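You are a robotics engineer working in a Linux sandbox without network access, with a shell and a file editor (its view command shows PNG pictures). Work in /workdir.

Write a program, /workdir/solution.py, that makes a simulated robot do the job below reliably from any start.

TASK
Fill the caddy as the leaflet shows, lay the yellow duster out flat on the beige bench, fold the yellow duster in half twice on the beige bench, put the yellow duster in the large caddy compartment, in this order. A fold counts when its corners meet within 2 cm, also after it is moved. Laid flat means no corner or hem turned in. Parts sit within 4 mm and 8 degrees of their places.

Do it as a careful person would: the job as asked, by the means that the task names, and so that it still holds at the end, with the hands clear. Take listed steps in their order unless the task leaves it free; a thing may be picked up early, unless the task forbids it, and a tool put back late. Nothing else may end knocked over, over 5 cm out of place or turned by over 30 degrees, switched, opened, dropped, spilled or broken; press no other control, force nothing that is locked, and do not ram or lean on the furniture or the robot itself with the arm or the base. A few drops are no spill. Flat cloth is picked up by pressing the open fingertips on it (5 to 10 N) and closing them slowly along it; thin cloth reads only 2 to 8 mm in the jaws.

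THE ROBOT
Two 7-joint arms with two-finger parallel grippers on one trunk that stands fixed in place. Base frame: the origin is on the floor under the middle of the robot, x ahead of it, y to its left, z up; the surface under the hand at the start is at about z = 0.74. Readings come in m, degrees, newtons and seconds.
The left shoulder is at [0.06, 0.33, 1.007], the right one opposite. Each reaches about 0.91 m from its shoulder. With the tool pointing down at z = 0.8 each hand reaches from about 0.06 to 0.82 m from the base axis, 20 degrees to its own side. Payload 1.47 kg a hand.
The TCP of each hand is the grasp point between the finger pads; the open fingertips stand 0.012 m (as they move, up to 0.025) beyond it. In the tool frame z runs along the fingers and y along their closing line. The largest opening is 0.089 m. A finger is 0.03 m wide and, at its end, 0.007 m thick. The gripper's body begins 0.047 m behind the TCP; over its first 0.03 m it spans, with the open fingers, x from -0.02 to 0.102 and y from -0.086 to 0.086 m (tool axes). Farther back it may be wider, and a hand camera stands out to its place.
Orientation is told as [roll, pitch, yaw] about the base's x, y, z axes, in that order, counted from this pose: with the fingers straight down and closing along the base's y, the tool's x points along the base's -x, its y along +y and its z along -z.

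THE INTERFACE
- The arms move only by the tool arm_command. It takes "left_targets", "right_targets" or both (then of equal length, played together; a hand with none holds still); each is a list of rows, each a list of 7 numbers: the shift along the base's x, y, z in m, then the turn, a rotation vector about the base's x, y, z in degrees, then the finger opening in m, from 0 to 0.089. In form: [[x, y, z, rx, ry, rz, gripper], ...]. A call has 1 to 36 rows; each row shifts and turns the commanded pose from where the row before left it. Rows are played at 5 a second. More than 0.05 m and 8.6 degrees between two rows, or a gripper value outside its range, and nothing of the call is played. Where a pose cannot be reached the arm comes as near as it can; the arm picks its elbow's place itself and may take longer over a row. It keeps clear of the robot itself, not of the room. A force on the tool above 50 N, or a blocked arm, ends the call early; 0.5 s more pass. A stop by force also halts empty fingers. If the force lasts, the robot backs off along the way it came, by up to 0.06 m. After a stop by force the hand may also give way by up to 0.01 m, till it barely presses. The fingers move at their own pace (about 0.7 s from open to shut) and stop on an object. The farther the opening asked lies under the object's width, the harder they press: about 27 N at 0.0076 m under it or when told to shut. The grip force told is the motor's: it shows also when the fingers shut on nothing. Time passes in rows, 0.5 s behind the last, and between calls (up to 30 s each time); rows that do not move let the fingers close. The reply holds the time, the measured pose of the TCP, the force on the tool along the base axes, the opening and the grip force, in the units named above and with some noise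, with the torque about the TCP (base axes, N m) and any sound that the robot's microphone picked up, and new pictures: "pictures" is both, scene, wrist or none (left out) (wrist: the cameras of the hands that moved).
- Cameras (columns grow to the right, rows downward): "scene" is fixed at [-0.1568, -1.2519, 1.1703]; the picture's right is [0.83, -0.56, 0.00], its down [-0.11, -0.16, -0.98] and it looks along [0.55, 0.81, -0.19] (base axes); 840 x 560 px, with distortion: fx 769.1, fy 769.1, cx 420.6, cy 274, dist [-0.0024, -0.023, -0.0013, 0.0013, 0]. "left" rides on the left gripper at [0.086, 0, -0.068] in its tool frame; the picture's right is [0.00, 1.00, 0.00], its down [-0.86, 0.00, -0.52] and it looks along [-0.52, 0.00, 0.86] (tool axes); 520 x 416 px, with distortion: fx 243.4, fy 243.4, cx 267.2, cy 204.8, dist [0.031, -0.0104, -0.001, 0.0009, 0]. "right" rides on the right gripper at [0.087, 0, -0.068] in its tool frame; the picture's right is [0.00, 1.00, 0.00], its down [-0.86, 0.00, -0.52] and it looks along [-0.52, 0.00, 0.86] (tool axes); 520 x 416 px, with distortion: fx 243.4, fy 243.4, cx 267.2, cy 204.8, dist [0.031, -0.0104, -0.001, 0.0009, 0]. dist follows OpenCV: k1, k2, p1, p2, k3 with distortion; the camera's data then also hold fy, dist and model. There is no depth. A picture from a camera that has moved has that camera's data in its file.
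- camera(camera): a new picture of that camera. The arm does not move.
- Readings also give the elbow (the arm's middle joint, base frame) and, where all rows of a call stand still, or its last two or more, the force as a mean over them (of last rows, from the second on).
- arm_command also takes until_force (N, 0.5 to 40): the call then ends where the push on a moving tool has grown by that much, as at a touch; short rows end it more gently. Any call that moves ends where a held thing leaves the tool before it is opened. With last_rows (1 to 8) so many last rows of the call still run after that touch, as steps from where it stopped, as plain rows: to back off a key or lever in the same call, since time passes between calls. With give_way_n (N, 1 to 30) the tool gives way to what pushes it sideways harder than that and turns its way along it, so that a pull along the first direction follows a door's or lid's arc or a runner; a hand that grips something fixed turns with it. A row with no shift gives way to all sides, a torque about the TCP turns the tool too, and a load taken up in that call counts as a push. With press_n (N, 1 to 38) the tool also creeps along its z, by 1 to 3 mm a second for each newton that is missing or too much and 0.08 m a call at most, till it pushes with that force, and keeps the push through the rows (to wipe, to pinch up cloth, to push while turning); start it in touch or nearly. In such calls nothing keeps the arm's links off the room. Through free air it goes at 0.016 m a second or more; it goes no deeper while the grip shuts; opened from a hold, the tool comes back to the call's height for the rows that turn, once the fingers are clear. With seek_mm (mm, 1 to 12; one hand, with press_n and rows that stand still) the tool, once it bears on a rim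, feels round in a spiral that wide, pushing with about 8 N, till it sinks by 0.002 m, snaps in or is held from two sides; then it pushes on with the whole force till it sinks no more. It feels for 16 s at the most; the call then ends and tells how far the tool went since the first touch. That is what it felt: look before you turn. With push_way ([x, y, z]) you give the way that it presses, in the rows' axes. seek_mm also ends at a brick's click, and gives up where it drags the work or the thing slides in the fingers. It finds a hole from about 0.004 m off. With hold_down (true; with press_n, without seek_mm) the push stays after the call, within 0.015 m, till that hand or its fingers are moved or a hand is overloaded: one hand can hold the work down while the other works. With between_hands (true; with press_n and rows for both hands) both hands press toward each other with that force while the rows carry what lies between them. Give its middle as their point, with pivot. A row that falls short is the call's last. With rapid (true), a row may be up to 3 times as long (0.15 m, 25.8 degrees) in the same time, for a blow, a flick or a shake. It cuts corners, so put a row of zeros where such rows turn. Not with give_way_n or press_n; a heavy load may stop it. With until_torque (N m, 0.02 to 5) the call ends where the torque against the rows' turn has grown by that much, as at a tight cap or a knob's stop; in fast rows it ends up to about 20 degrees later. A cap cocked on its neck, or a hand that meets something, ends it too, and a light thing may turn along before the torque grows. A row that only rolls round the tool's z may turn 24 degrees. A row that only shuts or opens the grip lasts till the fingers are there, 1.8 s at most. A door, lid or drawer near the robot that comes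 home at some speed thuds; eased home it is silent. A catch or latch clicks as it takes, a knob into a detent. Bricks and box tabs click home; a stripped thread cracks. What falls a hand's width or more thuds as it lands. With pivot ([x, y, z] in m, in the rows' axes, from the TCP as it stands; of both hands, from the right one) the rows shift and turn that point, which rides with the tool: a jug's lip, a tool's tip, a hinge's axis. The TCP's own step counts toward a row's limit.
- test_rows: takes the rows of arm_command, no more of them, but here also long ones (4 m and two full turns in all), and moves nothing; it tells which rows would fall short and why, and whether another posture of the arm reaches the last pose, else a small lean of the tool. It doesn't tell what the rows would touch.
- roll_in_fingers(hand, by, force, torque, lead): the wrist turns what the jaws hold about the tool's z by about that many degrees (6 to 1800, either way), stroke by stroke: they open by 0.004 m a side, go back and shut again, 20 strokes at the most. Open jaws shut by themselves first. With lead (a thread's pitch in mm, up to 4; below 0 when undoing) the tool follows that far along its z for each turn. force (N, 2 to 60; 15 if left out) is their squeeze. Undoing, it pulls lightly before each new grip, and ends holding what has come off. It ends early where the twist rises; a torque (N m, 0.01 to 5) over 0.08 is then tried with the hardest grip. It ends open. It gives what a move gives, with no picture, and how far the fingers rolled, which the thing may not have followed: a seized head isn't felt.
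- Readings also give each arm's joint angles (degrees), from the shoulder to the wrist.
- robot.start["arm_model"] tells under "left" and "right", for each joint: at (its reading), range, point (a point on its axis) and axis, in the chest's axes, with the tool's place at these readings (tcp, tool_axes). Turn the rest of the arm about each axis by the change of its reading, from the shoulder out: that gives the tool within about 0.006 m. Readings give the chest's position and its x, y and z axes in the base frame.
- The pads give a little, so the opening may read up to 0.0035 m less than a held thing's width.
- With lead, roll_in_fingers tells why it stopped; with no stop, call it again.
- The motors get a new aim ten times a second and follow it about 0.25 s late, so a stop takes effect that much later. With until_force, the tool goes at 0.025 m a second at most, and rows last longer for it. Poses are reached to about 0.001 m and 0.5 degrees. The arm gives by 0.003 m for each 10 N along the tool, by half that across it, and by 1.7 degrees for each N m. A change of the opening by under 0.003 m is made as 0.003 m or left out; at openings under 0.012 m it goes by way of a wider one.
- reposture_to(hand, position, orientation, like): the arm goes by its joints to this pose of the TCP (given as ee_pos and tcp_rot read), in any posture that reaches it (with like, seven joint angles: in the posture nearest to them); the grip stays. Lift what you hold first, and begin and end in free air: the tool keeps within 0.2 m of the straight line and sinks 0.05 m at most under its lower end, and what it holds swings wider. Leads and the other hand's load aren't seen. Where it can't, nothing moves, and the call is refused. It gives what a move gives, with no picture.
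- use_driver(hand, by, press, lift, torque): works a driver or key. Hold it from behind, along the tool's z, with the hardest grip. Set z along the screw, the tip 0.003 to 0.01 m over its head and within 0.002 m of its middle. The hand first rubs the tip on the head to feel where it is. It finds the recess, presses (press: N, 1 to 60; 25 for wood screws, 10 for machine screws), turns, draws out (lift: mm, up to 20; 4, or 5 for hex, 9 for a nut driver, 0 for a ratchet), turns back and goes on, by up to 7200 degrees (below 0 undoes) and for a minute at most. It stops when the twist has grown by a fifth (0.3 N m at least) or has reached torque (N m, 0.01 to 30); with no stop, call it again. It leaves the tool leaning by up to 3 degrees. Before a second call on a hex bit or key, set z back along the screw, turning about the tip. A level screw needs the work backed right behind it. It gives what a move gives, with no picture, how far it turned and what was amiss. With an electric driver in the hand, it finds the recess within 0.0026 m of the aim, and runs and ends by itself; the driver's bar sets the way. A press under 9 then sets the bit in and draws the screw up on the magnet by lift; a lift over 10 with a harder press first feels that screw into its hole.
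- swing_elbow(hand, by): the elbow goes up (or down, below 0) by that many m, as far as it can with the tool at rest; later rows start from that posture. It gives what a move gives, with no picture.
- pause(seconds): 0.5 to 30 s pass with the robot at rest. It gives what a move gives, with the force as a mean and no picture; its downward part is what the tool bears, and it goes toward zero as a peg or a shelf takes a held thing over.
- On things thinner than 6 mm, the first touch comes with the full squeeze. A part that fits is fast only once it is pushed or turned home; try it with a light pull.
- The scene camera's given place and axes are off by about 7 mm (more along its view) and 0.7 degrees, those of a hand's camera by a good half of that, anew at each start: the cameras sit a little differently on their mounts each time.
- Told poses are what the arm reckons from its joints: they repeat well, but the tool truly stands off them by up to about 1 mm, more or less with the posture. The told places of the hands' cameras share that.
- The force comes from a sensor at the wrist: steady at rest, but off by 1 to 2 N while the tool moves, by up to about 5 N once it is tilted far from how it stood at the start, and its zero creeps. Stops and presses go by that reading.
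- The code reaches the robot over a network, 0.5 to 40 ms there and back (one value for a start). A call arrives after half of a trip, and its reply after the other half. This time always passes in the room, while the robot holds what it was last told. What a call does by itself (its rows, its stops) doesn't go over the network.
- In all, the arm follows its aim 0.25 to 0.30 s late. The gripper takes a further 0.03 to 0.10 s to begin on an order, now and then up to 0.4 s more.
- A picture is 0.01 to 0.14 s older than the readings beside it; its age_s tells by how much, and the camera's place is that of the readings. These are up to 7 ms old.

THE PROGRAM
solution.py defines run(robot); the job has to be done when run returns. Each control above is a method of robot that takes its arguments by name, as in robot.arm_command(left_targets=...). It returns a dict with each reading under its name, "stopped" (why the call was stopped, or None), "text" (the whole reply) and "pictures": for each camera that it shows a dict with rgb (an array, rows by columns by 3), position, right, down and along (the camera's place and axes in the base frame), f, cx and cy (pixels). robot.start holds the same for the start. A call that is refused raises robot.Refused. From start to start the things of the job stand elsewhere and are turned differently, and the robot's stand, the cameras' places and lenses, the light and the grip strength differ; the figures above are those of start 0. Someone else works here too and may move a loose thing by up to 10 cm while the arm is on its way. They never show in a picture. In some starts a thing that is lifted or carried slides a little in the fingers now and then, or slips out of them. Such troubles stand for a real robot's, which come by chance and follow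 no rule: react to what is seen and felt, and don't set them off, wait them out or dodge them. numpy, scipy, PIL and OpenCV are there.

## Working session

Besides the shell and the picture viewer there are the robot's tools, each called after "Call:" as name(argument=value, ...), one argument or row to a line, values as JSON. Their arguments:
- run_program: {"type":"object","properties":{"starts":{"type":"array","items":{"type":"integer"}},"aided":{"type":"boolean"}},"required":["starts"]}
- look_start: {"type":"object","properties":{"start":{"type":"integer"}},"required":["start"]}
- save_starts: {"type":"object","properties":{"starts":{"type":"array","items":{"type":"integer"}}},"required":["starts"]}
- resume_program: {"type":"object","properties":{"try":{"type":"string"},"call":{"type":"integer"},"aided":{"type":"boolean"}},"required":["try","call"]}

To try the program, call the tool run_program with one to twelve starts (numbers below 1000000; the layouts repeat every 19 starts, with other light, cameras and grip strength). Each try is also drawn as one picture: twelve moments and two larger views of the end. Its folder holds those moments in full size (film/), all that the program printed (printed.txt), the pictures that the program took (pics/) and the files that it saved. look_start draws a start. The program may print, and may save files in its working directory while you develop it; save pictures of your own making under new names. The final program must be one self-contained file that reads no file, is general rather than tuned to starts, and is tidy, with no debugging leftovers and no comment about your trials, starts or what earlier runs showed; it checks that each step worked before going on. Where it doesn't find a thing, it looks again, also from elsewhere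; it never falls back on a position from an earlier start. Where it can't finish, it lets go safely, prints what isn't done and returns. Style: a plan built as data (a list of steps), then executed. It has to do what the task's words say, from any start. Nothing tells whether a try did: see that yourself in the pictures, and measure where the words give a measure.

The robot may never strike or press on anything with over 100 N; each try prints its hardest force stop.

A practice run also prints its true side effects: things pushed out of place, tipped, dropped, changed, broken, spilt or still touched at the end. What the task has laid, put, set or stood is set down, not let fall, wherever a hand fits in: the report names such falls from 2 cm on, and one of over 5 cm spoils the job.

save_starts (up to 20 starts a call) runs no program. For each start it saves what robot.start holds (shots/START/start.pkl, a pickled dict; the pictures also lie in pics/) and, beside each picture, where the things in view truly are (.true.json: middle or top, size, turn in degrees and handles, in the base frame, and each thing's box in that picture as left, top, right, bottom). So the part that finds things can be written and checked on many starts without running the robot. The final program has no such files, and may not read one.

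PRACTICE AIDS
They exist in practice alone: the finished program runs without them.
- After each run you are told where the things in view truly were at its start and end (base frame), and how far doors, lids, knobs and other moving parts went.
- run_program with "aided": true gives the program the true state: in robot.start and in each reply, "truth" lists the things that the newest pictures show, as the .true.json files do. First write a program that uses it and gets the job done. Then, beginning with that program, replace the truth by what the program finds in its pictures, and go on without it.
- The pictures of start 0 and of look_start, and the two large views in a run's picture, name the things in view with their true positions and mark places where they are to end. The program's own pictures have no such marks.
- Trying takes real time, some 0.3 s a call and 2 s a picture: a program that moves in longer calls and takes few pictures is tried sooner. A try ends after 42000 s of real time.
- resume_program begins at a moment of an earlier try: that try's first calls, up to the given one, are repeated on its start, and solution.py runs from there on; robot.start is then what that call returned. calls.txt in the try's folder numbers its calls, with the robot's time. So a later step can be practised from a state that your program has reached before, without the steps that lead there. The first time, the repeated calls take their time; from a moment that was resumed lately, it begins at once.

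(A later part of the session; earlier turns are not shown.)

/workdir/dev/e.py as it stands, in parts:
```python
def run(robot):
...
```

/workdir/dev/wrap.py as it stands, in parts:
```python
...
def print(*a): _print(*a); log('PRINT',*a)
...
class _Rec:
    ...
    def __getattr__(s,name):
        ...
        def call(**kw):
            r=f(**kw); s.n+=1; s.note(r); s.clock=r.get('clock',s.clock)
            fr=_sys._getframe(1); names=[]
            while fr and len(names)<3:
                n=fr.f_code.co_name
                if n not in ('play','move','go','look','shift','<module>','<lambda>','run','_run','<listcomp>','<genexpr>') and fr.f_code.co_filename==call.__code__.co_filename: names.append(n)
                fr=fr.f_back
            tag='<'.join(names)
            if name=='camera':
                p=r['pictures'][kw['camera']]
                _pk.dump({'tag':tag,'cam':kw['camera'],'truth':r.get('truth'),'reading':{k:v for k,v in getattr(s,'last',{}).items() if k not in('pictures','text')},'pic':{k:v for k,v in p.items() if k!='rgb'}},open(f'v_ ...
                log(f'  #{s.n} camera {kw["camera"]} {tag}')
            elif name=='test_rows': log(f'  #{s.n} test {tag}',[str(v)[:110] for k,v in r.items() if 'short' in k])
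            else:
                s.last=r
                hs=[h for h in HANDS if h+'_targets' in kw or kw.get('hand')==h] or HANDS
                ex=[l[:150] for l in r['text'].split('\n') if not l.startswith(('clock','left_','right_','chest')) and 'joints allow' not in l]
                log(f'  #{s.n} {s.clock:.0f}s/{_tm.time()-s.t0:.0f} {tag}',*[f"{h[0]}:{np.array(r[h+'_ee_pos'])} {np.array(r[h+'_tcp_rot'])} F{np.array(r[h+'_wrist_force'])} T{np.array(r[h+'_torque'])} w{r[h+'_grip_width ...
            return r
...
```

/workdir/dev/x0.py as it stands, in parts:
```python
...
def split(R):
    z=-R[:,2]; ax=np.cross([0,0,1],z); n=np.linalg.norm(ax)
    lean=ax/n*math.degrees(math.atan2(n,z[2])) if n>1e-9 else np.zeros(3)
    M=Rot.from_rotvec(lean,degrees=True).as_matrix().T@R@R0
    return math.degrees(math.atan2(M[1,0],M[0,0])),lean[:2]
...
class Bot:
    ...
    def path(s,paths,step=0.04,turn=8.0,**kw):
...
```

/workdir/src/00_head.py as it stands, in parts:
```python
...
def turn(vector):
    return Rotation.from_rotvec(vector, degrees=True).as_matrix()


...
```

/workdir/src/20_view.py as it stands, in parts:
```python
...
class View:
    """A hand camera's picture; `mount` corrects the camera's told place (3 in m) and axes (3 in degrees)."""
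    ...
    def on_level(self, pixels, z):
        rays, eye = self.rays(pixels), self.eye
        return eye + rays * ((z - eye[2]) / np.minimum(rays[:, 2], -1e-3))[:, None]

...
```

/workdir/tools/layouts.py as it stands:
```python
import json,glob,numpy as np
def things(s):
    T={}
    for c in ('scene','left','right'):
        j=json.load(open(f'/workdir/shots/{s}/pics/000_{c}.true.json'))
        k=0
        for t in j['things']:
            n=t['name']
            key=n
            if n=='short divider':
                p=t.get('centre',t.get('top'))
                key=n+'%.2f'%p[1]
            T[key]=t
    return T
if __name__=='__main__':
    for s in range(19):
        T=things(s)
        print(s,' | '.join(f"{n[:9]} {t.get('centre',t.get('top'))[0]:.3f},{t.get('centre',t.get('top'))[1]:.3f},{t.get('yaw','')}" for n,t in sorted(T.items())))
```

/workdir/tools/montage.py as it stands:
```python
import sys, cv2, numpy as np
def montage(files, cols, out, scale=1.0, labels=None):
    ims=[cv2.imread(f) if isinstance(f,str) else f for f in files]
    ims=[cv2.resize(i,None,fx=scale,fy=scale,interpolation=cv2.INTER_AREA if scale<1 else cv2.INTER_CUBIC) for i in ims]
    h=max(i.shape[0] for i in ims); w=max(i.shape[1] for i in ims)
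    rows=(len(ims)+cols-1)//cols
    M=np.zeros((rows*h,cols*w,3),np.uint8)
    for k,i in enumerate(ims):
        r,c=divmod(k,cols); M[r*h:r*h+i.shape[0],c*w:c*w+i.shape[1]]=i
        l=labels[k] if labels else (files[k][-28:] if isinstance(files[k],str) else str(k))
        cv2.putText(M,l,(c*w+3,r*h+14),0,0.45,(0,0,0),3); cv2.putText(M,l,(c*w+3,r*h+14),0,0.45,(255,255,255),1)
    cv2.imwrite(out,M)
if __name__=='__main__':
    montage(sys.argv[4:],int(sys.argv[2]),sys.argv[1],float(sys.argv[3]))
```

```bash
cd /workdir; ls -d runs/01[6-9]*; cat runs/016*/log.txt | cut -c1-260; tail -n1 runs/01[6-9]*/log.txt | cut -c1-100; ls -l --time-style=full-iso runs/01[6-9]*/log.txt
```

```text
runs/016_start12
runs/016_start16
runs/016_start4
runs/016_start8
  #1 1s/1 home r:[ 0.4549 -0.088  1.0304] [ 0. -0.1 0.1] F[0.4 0.1 0.3] T[-0.01 0.04 -0.01] w0.0888 j[27, -3, 4, 110, 0, 73, -149]
  #2 4s/3 home r:[ 0.4199 -0.3298 1.0571] [  0.  0. -180.] F[-0.1 0.  0.1] T[ 0.  -0.01 0. ] w0.0888 j[-2, -23, 2, 125, 1, 78, -1]
  #3 5s/3 home l:[0.3817 0.2616 1.0835] [0. 0. 0.] F[ 0.3 -0.1 -0.1] T[0.  0.04 0. ] w0.0888 j[66, -40, -37, 124, -23, 90, -144]
  #4 9s/6 home l:[0.4194 0.3301 1.0565] [  0.  0. -180.] F[ 0.1 -0.1 0.2] T[ 0.02 0.01 -0.01] w0.0888 j[0, -23, 0, 125, 0, 78, 0]
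  #5 12s/8 look_from l:[0.501 0.3578 1.087 ] [ 0.2 19.9 89.9] F[-0.4 -0.1 0.1] T[ 0.01 -0.06 -0.01] w0.0 j[8, -5, -21, 104, 18, 86, -105]
  #6 camera left look_from
  #7 14s/10 look_from l:[0.6489 0.3319 0.9174] [-0.3 10.1 90. ] F[-0.3 -0.1 -0.1] T[ 0.  -0.05 -0.01] w0.0 j[10, 26, -17, 91, 19, 65, -104]
  #8 camera left look_from
  #9 17s/13 look_from l:[0.625 0.3605 0.962 ] [  0.1  15. -179.8] F[-0.1 0. -0.3] T[ 0.  -0.03 0.01] w0.0 j[26, 10, -31, 112, 9, 45, -9]
  #10 camera left look_from
  #11 20s/16 look_from l:[0.6508 0.3865 0.9181] [ -0.1 10.1 -90.1] F[0.4 0.1 0. ] T[0.  0.06 0.02] w0.0 j[35, 34, -48, 91, 16, 64, 76]
  #12 camera left look_from
  #13 23s/18 look_from l:[0.4889 0.5365 1.0672] [ 0.  10.1 -90.2] F[0.5 0. 0.1] T[0.01 0.06 0.04] w0.0 j[43, -8, -60, 106, -17, 76, 77]
  #14 camera left look_from
  #15 28s/22 look_from l:[0.4705 0.1895 1.0744] [-0.1 4.7 90.2] F[ 0.1 0. -0.1] T[ 0.  0.01 -0.01] w0.0 j[95, -29, -62, 110, -22, 82, -52]
  #16 camera left look_from
  #17 32s/25  l:[0.5639 0.4865 0.9851] [ 0.6 1.3 85.9] F[ 0.1 -0.1 0.1] T[ 0.03 0.02 -0.01] w0.06 j[99, -38, -97, 98, -37, 80, -86] the left forearm leant on something, up to 43 N stops so far: 1 stopped in row 11 (left hand): the arm was blocked (forearm on s
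  #18 camera left 
  #19 35s/28  l:[0.5922 0.5722 0.9595] [  0.2  -0.1 -155.6] F[ 0.2 -0.1 0. ] T[ 0.01 0.02 -0.01] w0.06 j[116, -33, -127, 87, -26, 74, 16] stops so far: 1
  #20 camera left 
  #21 39s/31  l:[0.5917 0.5724 0.9597] [ -0.3  0. -35.5] F[-0.1 -0.1 0. ] T[ 0.  -0.01 -0.01] w0.06 j[129, -26, -146, 88, -15, 71, 129] stops so far: 1
  #22 camera left 
  #23 46s/36  l:[0.4212 0.539 0.9598] [ 0.  0.1 90.1] F[ 0.3 0. -0.1] T[0.  0.04 0. ] w0.06 j[102, 14, -135, 128, 11, 62, -129] stops so far: 1
  #24 camera left 
  #25 50s/39  l:[0.4196 0.5394 0.9597] [  0.2  0. -149.8] F[ 0.1 0.2 -0.2] T[-0.03 0.02 0. ] w0.06 j[82, 22, -118, 128, 22, 65, -18] stops so far: 1
  #26 camera left 
  #27 54s/42  l:[0.4199 0.5391 0.9599] [ 0.1 -0.1 -30. ] F[ 0.1 0.2 -0.1] T[-0.03 0.01 -0.02] w0.06 j[62, 47, -109, 125, 45, 79, 84] stops so far: 1
  #28 camera left 
  #29 test reaches ['row 3 (row 3: the arm is stretched; short by 0.153 m and 0.0 degrees; no clear posture reaches the last pose f']
  #30 test reaches []
False True
  #31 58s/46  l:[0.4503 0.2499 1.  ] [ -0.5  0.1 -179.7] F[ 0.1 0. -0.1] T[0.  0.02 0.01] w0.06 j[118, 36, -120, 125, 31, 77, -15] stops so far: 1
  #32 62s/48 look_from r:[ 0.4503 -0.0414 1.013 ] [ 0.1 -45.  89.8] F[ 0.2 -0.4 -0.2] T[0.03 0.  0.02] w0.0888 j[4, -10, 16, 130, 57, 56, 79] stops so far: 1
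  #33 camera right look_from
  #34 63s/49  l:[0.4501 0.1495 0.9198] [ 0.4  0. 179.6] F[0.3 0. 0.2] T[0.  0.02 0. ] w0.06 j[116, 35, -101, 128, 39, 66, -6] stops so far: 1
  #35 67s/51  l:[0.4499 0.1496 0.9202] [ 0.  -0.1 -90. ] F[ 0.1 0. -0.2] T[ 0.  0.01 -0.01] w0.0888 j[110, 55, -103, 126, 54, 79, 74] stops so far: 1
  #36 camera right 
  #37 71s/54  l:[0.4496 0.1498 0.9197] [  0.  -0.1 -179.8] F[ 0.1 0.1 -0.2] T[-0.01 0.01 0. ] w0.0888 j[116, 35, -101, 128, 38, 66, -5] stops so far: 1
  #38 camera right 
  #39 72s/56  l:[0.4497 0.1498 0.9197] [ 0.  -0.1 179.7] F[ 0.3 0. -0.2] T[0.  0.05 0. ] w0.05 j[117, 35, -101, 128, 38, 66, -5] stops so far: 1
  #40 camera right 
  #41 73s/57  l:[0.4496 0.1498 0.9197] [ -0.4  0.3 -179.8] F[ 0.1 0.1 -0.1] T[-0.02 0.02 -0.01] w0.02 j[117, 36, -101, 128, 38, 66, -5] stops so far: 1
  #42 camera right 
  #43 75s/59  l:[0.4497 0.1499 0.9197] [  0.  -0.1 -179.8] F[ 0.1 0.1 -0.2] T[-0.01 0.02 0. ] w0.0 j[116, 35, -101, 128, 38, 66, -5] stops so far: 1
  #44 camera right 
  #1 1s/1 home r:[0.4599 0.0527 1.0418] [0. 0. 0.] F[0. 0. 0.] T[-0.01 0.  0. ] w0.0887 j[40, 15, 4, 86, -1, 79, -136]
  #2 4s/3 home r:[ 0.4198 -0.3305 1.0566] [  0.   0.1 -179.9] F[-0.3 -0.5 -0.2] T[ 0.07 -0.04 0.01] w0.0887 j[2, -23, -2, 125, -1, 78, 0]
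  #3 5s/3 home l:[0.4108 0.491 1.0838] [ 0.1 0. -0.1] F[ 0.4 -0.7 -0.4] T[0.1 0.06 0. ] w0.0887 j[-59, -21, 28, 116, 10, 83, 146]
  #4 8s/5 home l:[0.4197 0.3301 1.0567] [ -0.1  0. 179.7] F[0.2 0. 0. ] T[0.01 0.03 0. ] w0.0887 j[-1, -23, 1, 125, 0, 78, 0]
  #5 12s/8 look_from l:[0.5004 0.3578 1.0866] [ 0.3 19.8 90.3] F[-0.1 -0.5 0.5] T[ 0.1 -0.03 0. ] w0.0 j[7, -5, -20, 104, 18, 86, -104]
  #6 camera left look_from
  #7 14s/10 look_from l:[0.4991 0.4828 0.9182] [ 0.1 10.3 89.9] F[0.3 0. 0.3] T[ 0.01 0.03 -0.01] w0.0 j[1, 6, -25, 119, 14, 61, -121]
  #8 camera left look_from
  #9 17s/13 look_from l:[0.476 0.5096 0.9632] [ -0.2  14.9 -179.7] F[-0.2 -0.2 -0.6] T[ 0.04 -0.05 0. ] w0.0 j[-4, -13, -20, 135, 2, 44, -26]
  #10 camera left look_from
  #11 20s/15 look_from l:[0.4998 0.5381 0.9169] [ -0.1  9.8 -90.3] F[-0.1 -0.1 0.2] T[0.01 0.  0. ] w0.0 j[-9, 4, -14, 122, -11, 51, 74]
  #12 camera left look_from
  #13 22s/18 look_from l:[0.3398 0.6872 1.0686] [ 0.  10.2 -90.1] F[-0.4 0.  0.4] T[ 0.  -0.06 -0.01] w0.0 j[-20, -13, -26, 114, -14, 70, 48]
  #14 camera left look_from
  #15 28s/22 look_from l:[0.3194 0.3394 1.0751] [ 0.1 4.7 90. ] F[0.3 0.1 0.3] T[-0.02 0.04 -0.01] w0.0 j[32, -48, -24, 134, -13, 90, -75]
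  #16 camera left look_from
  #17 30s/24  l:[0.2711 0.2517 0.9604] [ 0.  0.5 39.9] F[ 0.4 -0.2 0.2] T[0.02 0.06 0. ] w0.06 j[48, -57, -22, 158, -18, 78, -100]
  #18 camera left 
  #19 33s/27  l:[0.2716 0.252 0.9602] [ 0.  -0.1 159.8] F[ 0.4 -0.4 -0.3] T[0.05 0.06 0. ] w0.06 j[16, -53, 3, 158, 3, 74, -3]
  #20 camera left 
  #21 37s/30  l:[0.271 0.2514 0.9602] [ -0.1 -0.1 -80.4] F[0.2 0.2 0.1] T[-0.03 0.03 0. ] w0.06 j[-16, -60, 28, 157, 24, 81, 94]
  #22 camera left 
  #23 42s/34  l:[0.2777 0.6681 0.9607] [ 0.2  0.1 117.1] F[ 0. -0.4 0. ] T[0.04 0.  0. ] w0.06 j[15, -31, -63, 129, -29, 69, -96]
  #24 camera left 
  #25 46s/37  l:[0.2772 0.6678 0.9604] [  0.1  -0.1 -122.9] F[ 0.3 -0.2 -0.4] T[0.02 0.04 0. ] w0.06 j[-9, -18, -44, 131, -14, 63, 11]
  #26 camera left 
  #27 50s/40  l:[0.2794 0.6676 0.9602] [-0.2 -0.2 -2.6] F[ 0.2 -0.1 0. ] T[ 0.  0.03 -0.01] w0.06 j[-28, -14, -28, 131, -7, 62, 126]
  #28 camera left 
  #29 test reaches ['row 3 (row 3: the arm is stretched; short by 0.157 m and 0.0 degrees; no clear posture reaches the last pose f']
  #30 test reaches []
False True
  #31 55s/45  l:[0.4494 0.2488 0.9997] [ -0.1  0.4 179.9] F[-0.3 -0.3 -0.4] T[ 0.03 -0.06 0. ] w0.06 j[27, -16, -14, 127, -4, 68, 15]
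  #32 59s/47 look_from r:[ 0.4497 -0.04  1.0121] [ 0.2 -45.2 90. ] F[ 0. -0.2 -0.5] T[0.09 0.  0.01] w0.0887 j[8, -9, 13, 130, 56, 56, 79]
  #33 camera right look_from
  #34 60s/49  l:[0.4499 0.1502 0.9197] [ 0.1 -0.1 179.9] F[ 0.  0.5 -0.1] T[-0.08 0.  -0.01] w0.06 j[32, -4, -7, 130, 0, 54, 25]
  #35 64s/51  l:[0.4504 0.15  0.9201] [ -0.1 -0.3 -89.9] F[0. 0.1 0. ] T[-0.02 0.  0. ] w0.0887 j[27, -4, -2, 130, 0, 54, 115]
  #36 camera right 
  #37 67s/53  l:[0.45  0.1499 0.9202] [ -0.1  0.1 -179.9] F[ 0.  0.2 -0.1] T[-0.04 0.01 0. ] w0.0887 j[29, -4, -4, 130, 0, 54, 25]
  #38 camera right 
  #39 69s/55  l:[0.45  0.1499 0.9203] [ -0.1  0.1 179.6] F[ 0.  0.3 -0.2] T[-0.05 -0.01 0. ] w0.05 j[29, -4, -4, 130, 0, 54, 25]
  #40 camera right 
  #41 70s/56  l:[0.4501 0.15  0.9203] [  0.3  -0.2 -179.9] F[-0.2 0.2 -0.1] T[-0.04 -0.02 0. ] w0.0201 j[29, -4, -4, 130, 0, 54, 25]
  #42 camera right 
  #43 71s/58  l:[0.45  0.1499 0.9203] [ -0.1  0.1 -179.9] F[-0.3 0.3 0.1] T[-0.05 -0.05 0. ] w0.0 j[29, -4, -4, 130, 0, 54, 25]
  #44 camera right 
  #1 1s/1 home r:[ 0.4596 -0.0552 1.0305] [ 0.1 -0.1 0. ] F[-0.2 -0.4 0.2] T[ 0.06 -0.03 0. ] w0.0888 j[29, 1, 6, 105, 0, 74, -145]
  #2 5s/3 home r:[ 0.4192 -0.3297 1.0573] [ -0.2  0.2 180. ] F[0.3 0. 0.1] T[0.01 0.05 0. ] w0.0888 j[1, -24, -1, 125, 0, 78, 0]
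  #3 5s/3 home l:[0.4896 0.4404 1.0304] [ 0.1 -0.1 0.1] F[-0.1 0.  0.1] T[ 0.02 -0.01 0.01] w0.0888 j[-84, -16, 62, 114, 15, 75, 153]
  #4 9s/6 home l:[0.4194 0.3303 1.057 ] [ -0.1  0.2 179.8] F[0.2 0. 0. ] T[0.  0.02 0.01] w0.0888 j[0, -23, 0, 125, 0, 78, 0]
  #5 12s/8 look_from l:[0.5002 0.3575 1.0874] [ 0.1 19.9 90.2] F[ 0. -0.1 0.1] T[ 0.03 -0.01 0. ] w0.0 j[8, -5, -21, 104, 18, 86, -105]
  #6 camera left look_from
  #7 14s/10 look_from l:[0.5954 0.3253 0.9169] [ 0.2 9.8 89.9] F[ 0.1 0. -0.2] T[0.02 0.  0. ] w0.0 j[11, 16, -16, 106, 16, 61, -103]
  #8 camera left look_from
  #9 17s/13 look_from l:[0.5693 0.3538 0.9636] [ -0.2  15.3 -179.6] F[0.3 0.1 0. ] T[0.  0.03 0. ] w0.0 j[18, -2, -21, 125, 0, 42, -2]
  #10 camera left look_from
  #11 21s/16 look_from l:[0.5938 0.3802 0.9177] [ 0.  9.9 -90.2] F[0. 0.2 0.3] T[-0.03 -0.01 0. ] w0.0 j[25, 17, -29, 107, -2, 58, 88]
  #12 camera left look_from
  #13 23s/18 look_from l:[0.4351 0.5298 1.0678] [ 0.  9.9 -90.3] F[0.2 0. 0. ] T[0.01 0.01 0. ] w0.0 j[18, -18, -35, 116, -20, 77, 78]
  #14 camera left look_from
  #15 28s/23 look_from l:[0.4148 0.1825 1.0749] [ 0.2 4.8 90.2] F[ 0.1 -0.1 -0.2] T[0.01 0.01 0. ] w0.0 j[69, -27, -39, 119, -12, 80, -55]
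  #16 camera left look_from
  #17 32s/25  l:[0.3695 0.5063 0.9616] [ 0.1 0.6 90.6] F[ 0. -0.1 0. ] T[ 0.03 -0.01 0. ] w0.06 j[42, -48, -58, 136, -40, 78, -84] the left forearm leant on something, up to 22 N stops so far: 1 stopped in row 10 (left hand): the arm was blocked (forearm on so
  #18 camera left 
  #19 36s/28  l:[0.3691 0.5145 0.9596] [ -0.1  -0.1 -149.2] F[ 0.2 0.1 -0.2] T[ 0.01 0.02 -0.01] w0.06 j[17, -29, -42, 138, -21, 66, 18] stops so far: 1
  #20 camera left 
  #21 40s/32  l:[0.371 0.5145 0.9602] [ 0.1 -0.2 -29. ] F[0.2 0. 0.1] T[0.01 0.03 0.01] w0.06 j[-6, -22, -23, 138, -10, 62, 128] stops so far: 1
  #22 camera left 
  #23 47s/36  l:[0.391 0.3827 0.9604] [-0.2 0.2 68.7] F[0.1 0.2 0. ] T[-0.01 0.02 0.01] w0.06 j[55, -47, -52, 140, -36, 76, -88] stops so far: 1
  #24 camera left 
  #25 51s/39  l:[0.3909 0.3825 0.9603] [  0.2  0.1 -170.9] F[ 0.2 -0.1 0. ] T[0.02 0.01 0. ] w0.06 j[28, -32, -33, 142, -18, 66, 16] stops so far: 1
  #26 camera left 
  #27 55s/42  l:[0.3911 0.3822 0.9602] [ -0.1  0. -51. ] F[-0.1 0.  0.2] T[ 0.02 -0.03 0. ] w0.06 j[6, -27, -13, 143, -6, 63, 126] stops so far: 1
  #28 camera left 
  #29 test reaches ['row 3 (row 3: the arm is stretched; short by 0.136 m and 0.0 degrees; no clear posture reaches the last pose f']
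  #30 test reaches []
False True
  #31 59s/46  l:[0.45  0.2495 0.9991] [ 0.1 -0.1 179.7] F[ 0. -0.2 -0.1] T[0.03 0.  0.01] w0.06 j[34, -16, -21, 127, -6, 68, 16] stops so far: 1
  #32 62s/48 look_from r:[ 0.4497 -0.0412 1.0126] [ 0. -45.  90.2] F[-1.1 -1.4 0. ] T[ 0.17 -0.12 -0.12] w0.0888 j[6, -10, 14, 130, 56, 56, 79] stops so far: 1
  #33 camera right look_from
  #34 64s/50  l:[0.4504 0.1499 0.9201] [ 0.  -0.1 179.9] F[ 0.1 0. -0.1] T[0.02 0.02 0. ] w0.06 j[39, -4, -14, 130, -1, 55, 26] stops so far: 1
  #35 67s/52  l:[0.4499 0.1503 0.9201] [ 0.1  0.3 -89.9] F[ 0.2 -0.2 0.1] T[0.03 0.02 0. ] w0.0888 j[34, -4, -9, 130, -1, 54, 116] stops so far: 1
  #36 camera right 
  #37 71s/54  l:[0.4505 0.1502 0.9202] [ -0.2  0.1 179.8] F[ 0.3 -0.2 0. ] T[0.03 0.02 0. ] w0.0888 j[35, -4, -10, 130, -1, 54, 26] stops so far: 1
  #38 camera right 
  #39 72s/56  l:[0.4506 0.1503 0.9201] [ -0.1  -0.4 -179.7] F[ 0.3 -0.1 0.2] T[0.03 0.04 0. ] w0.05 j[35, -4, -10, 130, -1, 55, 26] stops so far: 1
  #40 camera right 
  #41 74s/57  l:[0.4505 0.1503 0.9202] [ 0.3  0.2 179.8] F[ 0.3 -0.1 0. ] T[0.03 0.03 0.01] w0.02 j[35, -5, -10, 130, -1, 54, 25] stops so far: 1
  #42 camera right 
  #43 75s/59  l:[0.4506 0.1502 0.9202] [ -0.2  0.1 179.8] F[ 0.3 -0.2 0.2] T[0.04 0.05 0. ] w0.0 j[35, -4, -10, 130, -1, 54, 26] stops so far: 1
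  #44 camera right 
  #1 1s/1 home r:[ 0.4627 -0.0187 1.0293] [0. 0. 0.] F[-0.1 0.1 -0.3] T[-0.02 -0.02 0.01] w0.089 j[24, 6, 14, 100, -2, 74, -141]
  #2 4s/3 home r:[ 0.4199 -0.33  1.0569] [  0.1  0. -179.9] F[-0.1 -0.1 -0.2] T[0.02 0.  0.01] w0.089 j[0, -23, 0, 125, 0, 78, 0]
  #3 5s/3 home l:[0.458 0.4297 1.0297] [-0.2 0.2 0.1] F[-0.1 0.2 -0.1] T[-0.02 0.  0.01] w0.089 j[-25, -13, 10, 120, 2, 73, 164]
  #4 9s/6 home l:[0.4205 0.3302 1.0571] [ -0.1  0.1 180. ] F[ 0. -0.1 -0.2] T[0.03 0.  0.01] w0.089 j[2, -23, -1, 125, -1, 78, 0]
  #5 12s/8 look_from l:[0.4996 0.3578 1.0864] [ 0.1 19.9 90. ] F[-0.6 0. -0.2] T[ 0.  -0.09 0.04] w0.0 j[10, -5, -23, 104, 17, 86, -105]
  #6 camera left look_from
  #7 15s/10 look_from l:[0.6992 0.3824 0.9195] [-0.2 10.2 89.8] F[-0.1 0.  0.1] T[ 0.02 -0.02 0. ] w0.0 j[4, 39, -19, 71, 23, 74, -108]
  #8 camera left look_from
  #9 18s/13 look_from l:[0.6738 0.4103 0.9609] [  0.2  14.8 -179.7] F[ 0.2 -0.1 0.3] T[0.02 0.05 0.01] w0.0 j[26, 23, -40, 98, 23, 51, -22]
  #10 camera left look_from
  #11 21s/16 look_from l:[0.7002 0.4364 0.9177] [ 0.1 10. -90.1] F[-0.1 -0.2 -0.2] T[ 0.02 -0.01 -0.01] w0.0 j[27, 49, -54, 72, 29, 72, 67]
  #12 camera left look_from
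  #13 23s/18 look_from l:[0.54  0.5874 1.0681] [ -0.2 10. -89.9] F[ 0. -0.2 -0.1] T[ 0.03 0.  -0.02] w0.0 j[34, 22, -72, 90, 14, 77, 52]
  #14 camera left look_from
  #15 29s/23 look_from l:[0.5198 0.2399 1.0754] [ 0.  4.9 90. ] F[-0.1 0.  0.1] T[ 0.01 -0.02 0.01] w0.0 j[68, -5, -56, 103, 0, 79, -79]
  #16 camera left look_from
  #17 31s/25  l:[0.4934 0.2497 0.96 ] [ 0.3 0. 49.5] F[-0.2 -0.1 0. ] T[ 0.02 -0.03 -0.01] w0.0602 j[69, -9, -56, 123, -8, 62, -114]
  #18 camera left 
  #19 35s/28  l:[0.494 0.2502 0.9594] [ -0.1  0. 169.6] F[-0.1 -0.1 -0.1] T[ 0.03 -0.02 0. ] w0.0602 j[56, -7, -44, 124, -5, 61, 4]
  #20 camera left 
  #21 39s/31  l:[0.4936 0.2503 0.9594] [ 0.  0.3 -70.6] F[-0.1 -0.2 -0.1] T[ 0.05 -0.01 0. ] w0.0602 j[49, -6, -38, 124, -4, 62, 124]
  #22 camera left 
  #23 45s/35  l:[0.4648 0.3228 0.9599] [ 0. -0.2 59.3] F[ 0. -0.2 0.1] T[0.04 0.  0. ] w0.0602 j[75, -32, -64, 129, -31, 69, -94]
  #24 camera left 
  #25 49s/38  l:[0.4631 0.3226 0.9595] [ -0.2 -0.2 179. ] F[0.1 0. 0. ] T[ 0.02 0.01 -0.02] w0.0602 j[50, -17, -45, 131, -14, 63, 12]
  #26 camera left 
  #27 53s/41  l:[0.4648 0.3226 0.9597] [ 0.1  0.2 -60.9] F[ 0.1 -0.1 -0.2] T[ 0.03 0.02 -0.01] w0.0602 j[33, -14, -30, 131, -8, 62, 127]
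  #28 camera left 
  #29 test reaches ['row 2 (row 2: the arm is stretched; short by 0.136 m and 0.0 degrees; no clear posture reaches the last pose f']
  #30 test reaches []
False True
  #31 57s/44  l:[0.4499 0.2504 1.0009] [ 0.  -0.2 179.8] F[ 0.  0. -0.2] T[0. 0. 0.] w0.0602 j[54, -19, -38, 126, -12, 70, 22]
  #32 60s/46 look_from r:[ 0.4499 -0.0413 1.0127] [ 0.2 -45.  89.6] F[-0.3 0.  0. ] T[ 0.  -0.03 -0.03] w0.089 j[6, -10, 15, 130, 56, 56, 79]
  #33 camera right look_from
  #34 62s/48  l:[0.4502 0.1507 0.9198] [ 0.1  0.1 179.9] F[ 0. -0.1 0.1] T[ 0.03 -0.01 -0.01] w0.0602 j[59, -5, -34, 130, -4, 54, 27]
  #35 65s/50  l:[0.4501 0.1509 0.9195] [ 0.1 -0.1 -90.1] F[ 0.1 -0.4 0.1] T[0.07 0.01 0. ] w0.089 j[51, -5, -26, 130, -3, 54, 117]
  #36 camera right 
  #37 69s/52  l:[0.45  0.1503 0.9199] [ -0.1  0.4 -179.7] F[ 0. -0.1 0.1] T[0.03 0.01 0. ] w0.089 j[60, -6, -34, 130, -4, 54, 28]
  #38 camera right 
  #39 70s/54  l:[0.4503 0.1503 0.9197] [ 0.1 -0.3 179.8] F[ 0.1 -0.1 0.1] T[ 0.02 0.01 -0.01] w0.0499 j[60, -5, -34, 130, -3, 55, 27]
  #40 camera right 
  #41 72s/55  l:[0.4502 0.1498 0.9197] [ -0.3 -0.1 179.8] F[ 0. -0.3 0. ] T[0.05 0.01 0. ] w0.0198 j[60, -5, -34, 130, -4, 55, 28]
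  #42 camera right 
  #43 73s/57  l:[0.4501 0.1499 0.9197] [ -0.1  0.4 -179.7] F[0. 0. 0.1] T[0.01 0.  0. ] w0.0 j[60, -6, -34, 130, -4, 54, 28]
  #44 camera right 
==> runs/016_start12/log.txt <==
  #44 camera right 

==> runs/016_start16/log.txt <==
  #44 camera right 

==> runs/016_start4/log.txt <==
  #44 camera right 

==> runs/016_start8/log.txt <==
  #44 camera right 
-rw-r--r-- 1 agent agent 4187 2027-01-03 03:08:53.462067746 +0000 runs/016_start12/log.txt
-rw-r--r-- 1 agent agent 3755 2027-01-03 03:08:53.662404234 +0000 runs/016_start16/log.txt
-rw-r--r-- 1 agent agent 4154 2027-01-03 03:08:54.991059495 +0000 runs/016_start4/log.txt
-rw-r--r-- 1 agent agent 3775 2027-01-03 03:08:53.040772621 +0000 runs/016_start8/log.txt
```

```bash
cd /workdir; cat > tools/views.py <<'EOF'
import sys,glob,pickle,cv2,os,numpy as np
sys.path.insert(0,'/workdir/tools')
from montage import montage
def load(run):
    """run like '016_start4' -> dict call -> record with picture"""
    d={}
    for f in sorted(glob.glob(f'/workdir/runs/{run}/v_*.pkl')):
        r=pickle.load(open(f,'rb')); n=int(f[-8:-4]); r['n']=n
        g=glob.glob(f'/workdir/runs/{run}/pics/{n:03d}_{r["cam"]}.png')
        if 'rgb' not in r['pic']: r['pic']['rgb']=cv2.imread(g[0])[:,:,::-1].copy()
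        d[n]=r
    return d
if __name__=='__main__':
    cols=int(sys.argv[1]); sc=float(sys.argv[2]); ims=[];labs=[]
    for a in sys.argv[3:]:
        run,*idx=a.split(':'); d=load(run)
        for n in (eval('['+idx[0]+']') if idx else d):
            if n not in d: continue
            i=d[n]['pic']['rgb'][:,:,::-1].copy()
            if d[n]['cam']=='scene': i=cv2.resize(i,(624,416),interpolation=cv2.INTER_AREA)[:,52:572]
            ims.append(i); labs.append(f"{run.split('start')[1]}#{n} {d[n]['tag'][:28]}")
    montage(ims,cols,'/workdir/viz/m.png',sc,labs)
EOF
ls runs/016_start12/film; grep -h "leant" runs/016_start12/log.txt | cut -c140-; python tools/montage.py viz/m.png 3 0.7 runs/016_start12/film/*0[3-8]*
```

```text
00_0s.png
01_5s.png
02_12s.png
03_17s.png
04_23s.png
05_28s.png
06_46s.png
07_54s.png
08_62s.png
09_67s.png
10_72s.png
11_75s.png
t forearm leant on something, up to 43 N stops so far: 1 stopped in row 11 (left hand): the arm was blocked (forearm on something outside); the commanded pose is now the measured one
```

View /workdir/viz/m.png

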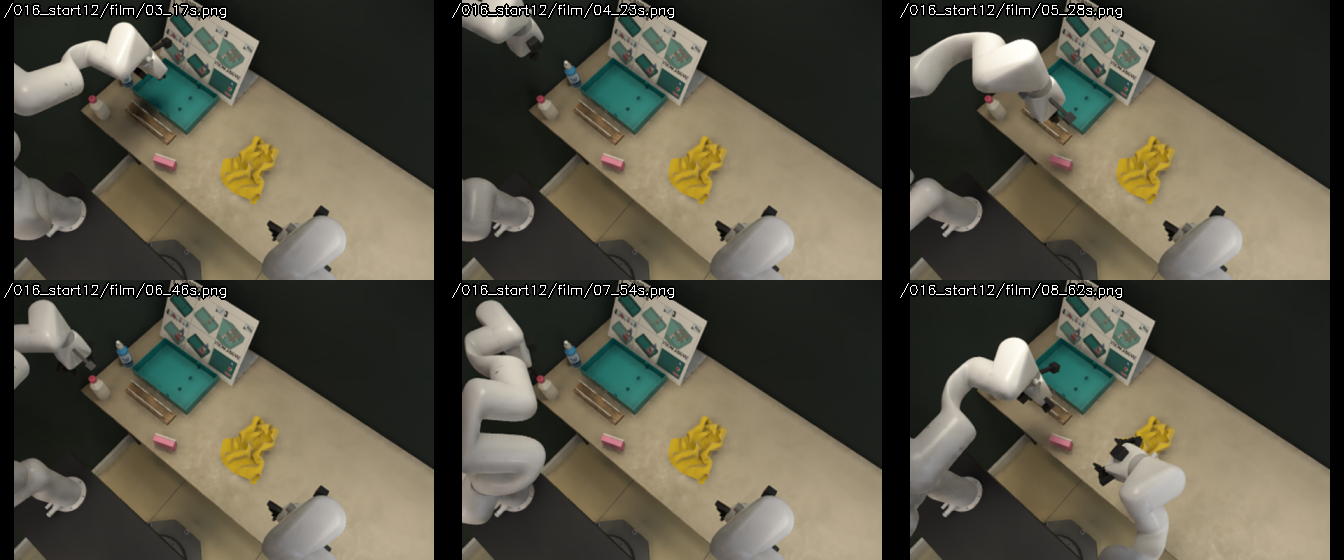

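```bash
cd /workdir; python tools/views.py 4 0.9 016_start12:6,8,10,12,14,16,18,20,22,24,26,28,36,38,40,42
```

```text
Traceback (most recent call last):
  File "/workdir/tools/views.py", line 16, in <module>
    run,*idx=a.split(':'); d=load(run)
                             ~~~~^^^^^
  File "/workdir/tools/views.py", line 10, in load
    if 'rgb' not in r['pic']: r['pic']['rgb']=cv2.imread(g[0])[:,:,::-1].copy()
                                                         ~^^^
IndexError: list index out of range
```

View /workdir/viz/m.png

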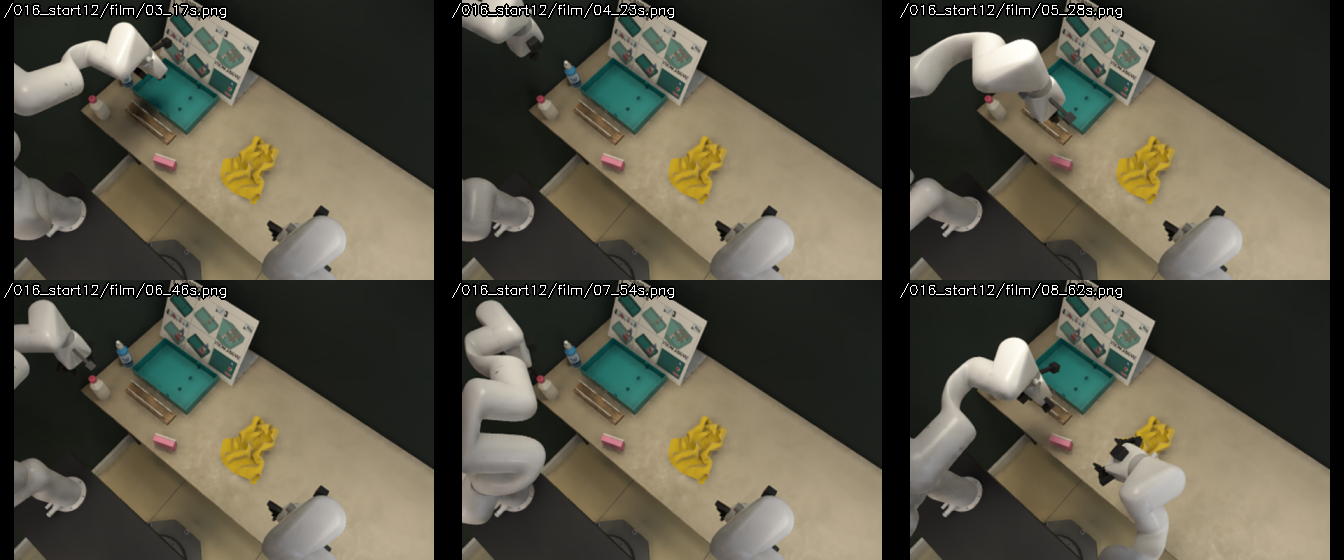

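```bash
cd /workdir; ls runs/016_start12/pics | grep png | tr '\n' ' '; ls runs/016_start12 | tr '\n' ' '; sed -n '1,8p;28,34p' runs/016_start12/calls.txt; df -h /workdir | tail -1; du -sh runs
```

```text
000_left.png 000_right.png 000_scene.png 008_left.png 010_left.png 013_left.png 015_left.png 018_left.png 021_left.png 023_left.png 026_left.png 028_left.png 031_left.png 033_left.png 036_left.png 042_right.png 046_right.png 048_right.png 051_right.png 053_right.png 055_right.png calls.txt film film.png log.txt pics printed.txt solution.py v_0006.pkl v_0008.pkl v_0010.pkl v_0012.pkl v_0014.pkl v_0016.pkl v_0018.pkl v_0020.pkl v_0022.pkl v_0024.pkl v_0026.pkl v_0028.pkl v_0033.pkl v_0036.pkl v_0038.pkl v_0040.pkl v_0042.pkl v_0044.pkl 1 0.8 s arm_command
2 4.5 s reposture_to
3 5.2 s arm_command
4 8.8 s reposture_to
5 12.0 s arm_command
6 12.0 s camera
7 14.0 s arm_command
8 14.0 s camera
28 54.0 s camera
29 54.0 s test_rows
30 54.0 s test_rows
31 58.4 s arm_command
32 61.9 s arm_command
33 61.9 s camera
34 63.4 s arm_command
/dev/vda        252G  1.7G   80G   3% /
260M	runs
```

```bash
cd /workdir; sed -i "s/'pic':{k:v for k,v in p.items() if k!='rgb'}}/'pic':dict(p)}/" dev/wrap.py; python - <<'EOF'
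import re
s=open('tools/views.py').read()
s=s.replace("""g=glob.glob(f'/workdir/runs/{run}/pics/{n:03d}_{r["cam"]}.png')""","""g=sorted(glob.glob(f'/workdir/runs/{run}/pics/*.png'))[3+len(d):]""")
open('tools/views.py','w').write(s)
EOF
python tools/views.py 4 0.9 016_start12:6,8,10,12,14,16,18,20,22,24,26,28,36,38,40,42
```

```text
(no output)
```

View /workdir/viz/m.png

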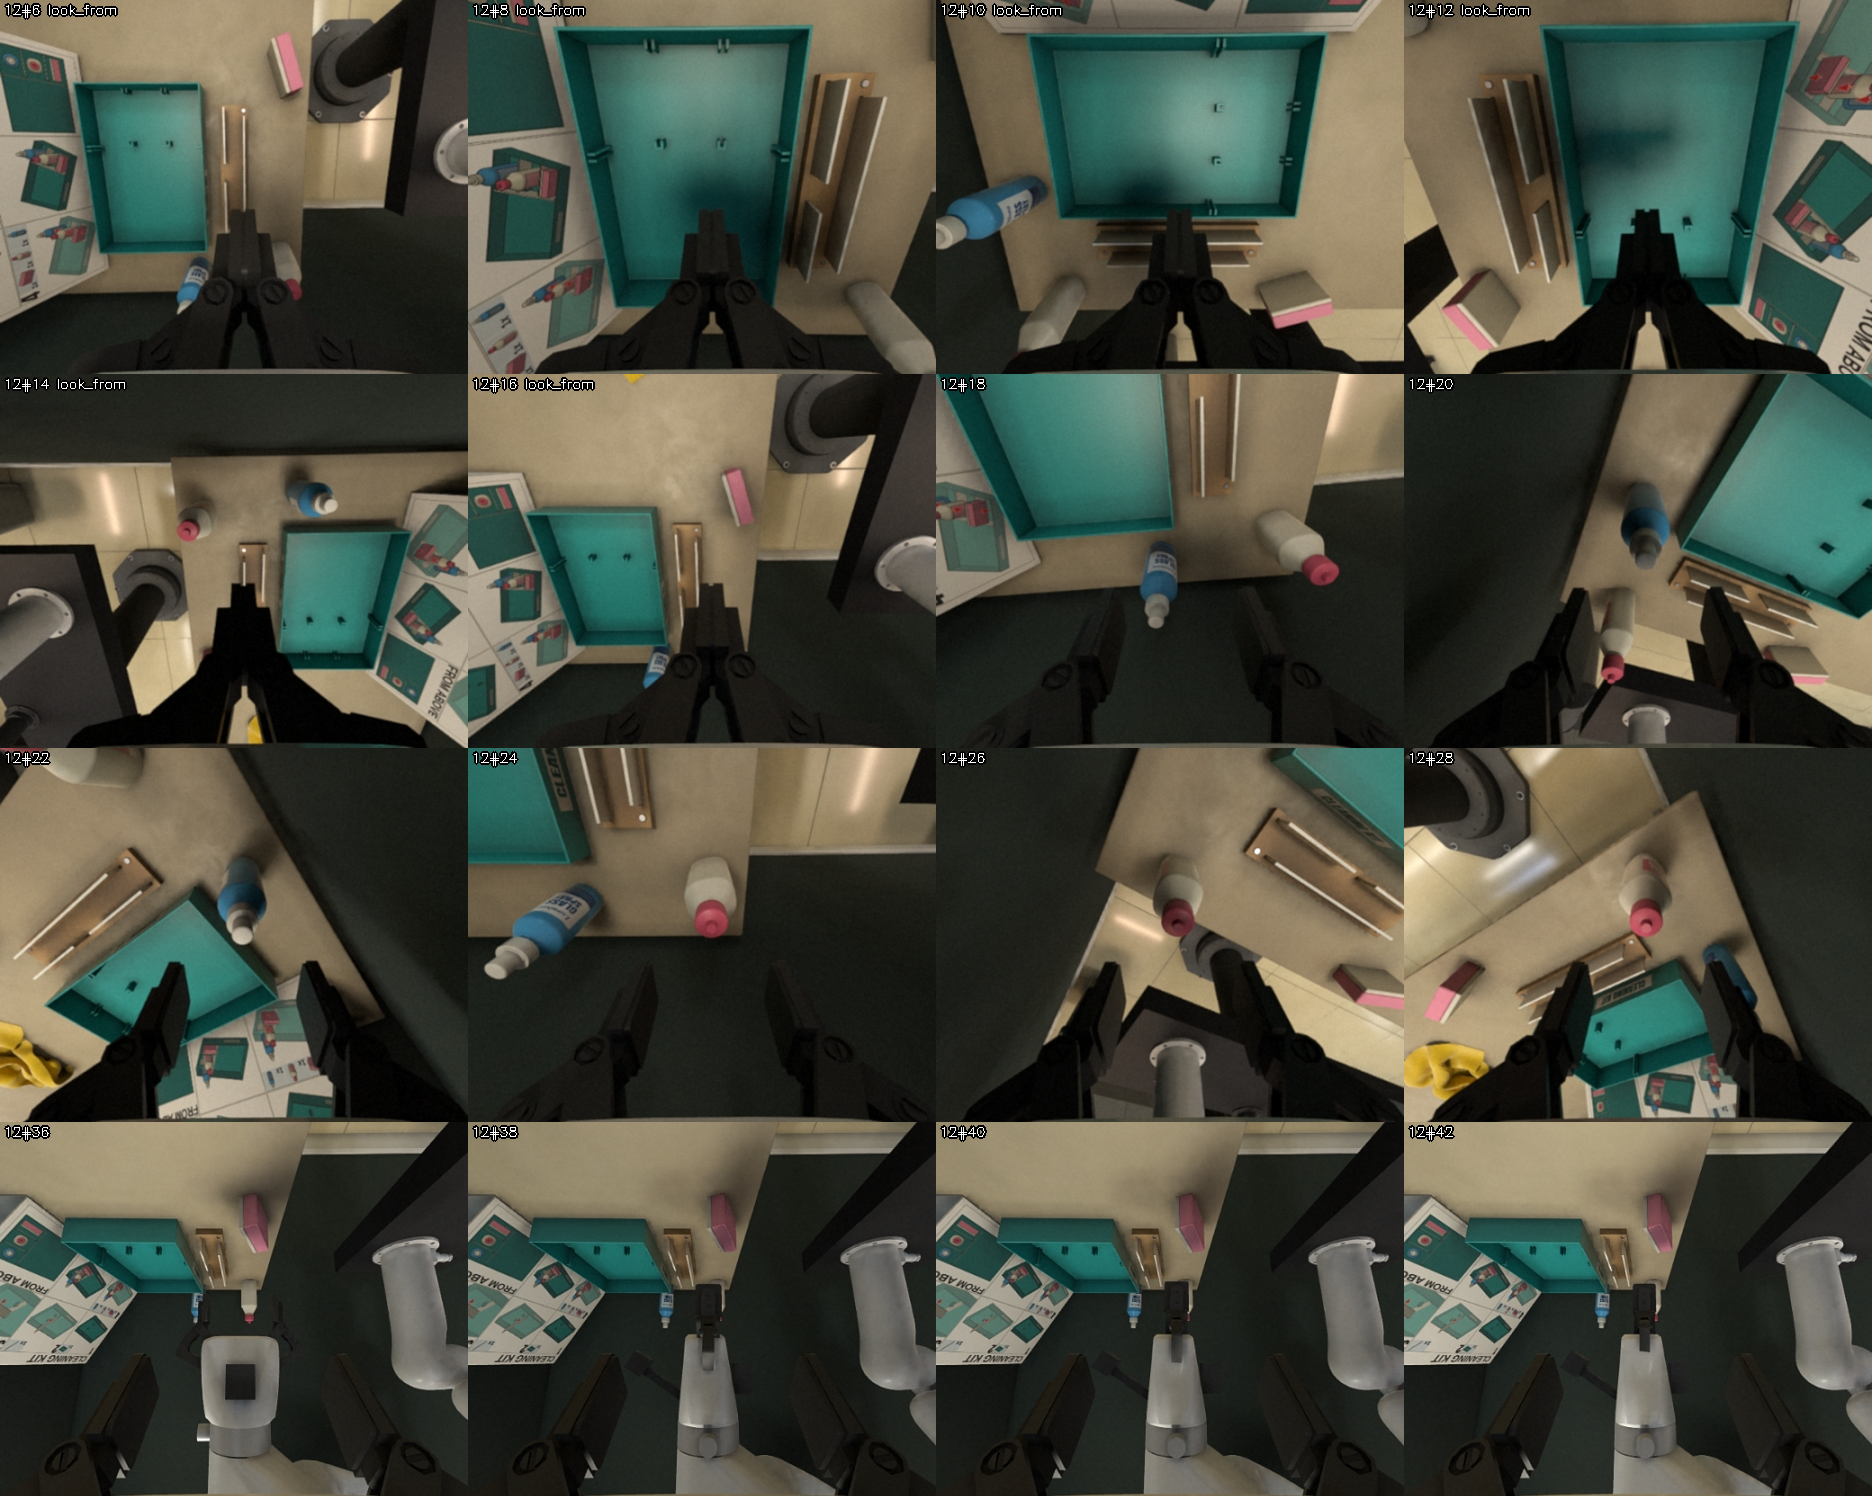

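```bash
cd /workdir; cat > tools/lib.py <<'EOF'
import glob,sys,pickle,json
for _f in sorted(glob.glob('/workdir/src/*.py')): exec(compile(open(_f).read(),_f,'exec'))
sys.path.insert(0,'/workdir/tools')
from montage import montage
from views import load
from layouts import things as layout
np.set_printoptions(precision=4,suppress=True,linewidth=180)
def u8(rgb,gain=1.0): return np.clip(np.asarray(rgb)[...,::-1]*gain,0,255).astype(np.uint8).copy()
def show(ims,cols=3,scale=1.0,labs=None): montage(ims,cols,'/workdir/viz/m.png',scale,labs or [str(i) for i in range(len(ims))])
EOF
cat > /tmp/wall.py <<'EOF'
exec(open('/workdir/tools/lib.py').read())
M=pickle.load(open('/workdir/shots/18/start.pkl','rb'))['arm_model']['left']
def fk(j):
    P=np.array(M['point']+[M['tcp']]); A=np.array(M['axis'])
    for k in range(7):
        R=turn(A[k]*(j[k]-M['at'][k])); P[k+1:]=(P[k+1:]-P[k])@R.T+P[k]; A[k+1:]=A[k+1:]@R.T
    return P+[0,0,1.007],A
for j in ([99,-38,-97,98,-37,80,-86],[42,-48,-58,136,-40,78,-84],[116,-33,-127,87,-26,74,16],[0,-23,0,125,0,78,0]):
    P,A=fk(j); print(j,'elbow',P[3],A[3],'wrist',P[4],P[6],'tcp',P[7])
d=load('016_start12'); v=View(d[14]['pic'],np.zeros(6))
for z in (0,0.08): print(z,v.on_level(np.array([[100,104],[170,104],[100,98]]),z))
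print(v.on_level(np.array([[195,92],[400,91]]),0.74))
v=View(d[24]['pic'],np.zeros(6))
for z in (0,0.08): print(z,v.on_level(np.array([[400,109],[400,116]]),z))
print(v.on_level(np.array([[303,208],[100,208]]),0.74))
for s in range(19):
    T=layout(s); b=T['beige bench']; e=b['top'][1]+b['size'][0]/2
    print(s,b['size'],round(e,3),'caddy gap',round(e-T['caddy']['centre'][1]-0.153,3),'things',round(e-max(T[n]['centre'][1] for n in('glass spray bottle','cream cleaner bottle','pink sponge')),3),end=' | ')
EOF
python /tmp/wall.py
```

```text
[99, -38, -97, 98, -37, 80, -86] elbow [0.1405 0.5049 1.234 ] [ 0.0021  0.7917 -0.6109] wrist [0.4916 0.5014 1.2306] [0.5654 0.4884 1.1329] tcp [0.5633 0.485  0.9831]
[42, -48, -58, 136, -40, 78, -84] elbow [-0.0581  0.4963  1.2238] [-0.0671  0.7736 -0.6301] wrist [0.2922 0.5159 1.2105] [0.3678 0.5092 1.1136] tcp [0.3677 0.509  0.9638]
[116, -33, -127, 87, -26, 74, 16] elbow [0.1793 0.4788 1.2356] [-0.2471  0.8659 -0.4348] wrist [0.5194 0.5604 1.2047] [0.5941 0.5693 1.1071] tcp [0.5932 0.5666 0.9574]
[0, -23, 0, 125, 0, 78, 0] elbow [-0.0061  0.33    1.2973] [0.0001 1.     0.    ] wrist [0.345  0.33   1.3018] [0.4209 0.33   1.2048] tcp [0.4208 0.3299 1.055 ]
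0 [[-0.2335  0.6343  0.    ]
 [ 0.0663  0.6356  0.    ]
 [-0.2274  0.6579  0.    ]]
0.08 [[-0.1832  0.6326  0.08  ]
 [ 0.0957  0.6339  0.08  ]
 [-0.1775  0.6545  0.08  ]]
[[0.3787 0.6359 0.74  ]
 [0.6872 0.6349 0.74  ]]
0 [[-0.1001  0.6273  0.    ]
 [-0.1077  0.6535  0.    ]]
0.08 [[-0.0593  0.6137  0.08  ]
 [-0.0663  0.6378  0.08  ]]
[[0.3727 0.629  0.74  ]
 [0.6508 0.6296 0.74  ]]
0 [1.91, 0.6] 0.525 caddy gap 0.117 things 0.063 | 1 [1.91, 0.6] 0.675 caddy gap 0.112 things 0.075 | 2 [1.91, 0.6] 0.725 caddy gap 0.112 things 0.108 | 3 [1.91, 0.6] 0.725 caddy gap 0.082 things 0.057 | 4 [1.91, 0.6] 0.625 caddy gap 0.119 things 0.11 | 5 [1.91, 0.6] 0.675 caddy gap 0.082 things 0.14 | 6 [1.91, 0.6] 0.575 caddy gap 0.145 things 0.06 | 7 [1.91, 0.6] 0.625 caddy gap 0.06 things 0.156 | 8 [1.91, 0.6] 0.675 caddy gap 0.112 things 0.267 | 9 [1.91, 0.6] 0.625 caddy gap 0.126 things 0.064 | 10 [1.91, 0.6] 0.675 caddy gap 0.096 things 0.067 | 11 [1.91, 0.6] 0.675 caddy gap 0.112 things 0.084 | 12 [1.91, 0.6] 0.625 caddy gap 0.112 things 0.053 | 13 [1.91, 0.6] 0.725 caddy gap 0.112 things 0.108 | 14 [1.91, 0.6] 0.725 caddy gap 0.112 things 0.06 | 15 [1.91, 0.6] 0.675 caddy gap 0.112 things 0.075 | 16 [1.91, 0.6] 0.775 caddy gap 0.112 things 0.072 | 17 [1.91, 0.6] 0.625 caddy gap 0.091 things 0.17 | 18 [1.91, 0.6] 0.625 caddy gap 0.072 things 0.042 | 
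```

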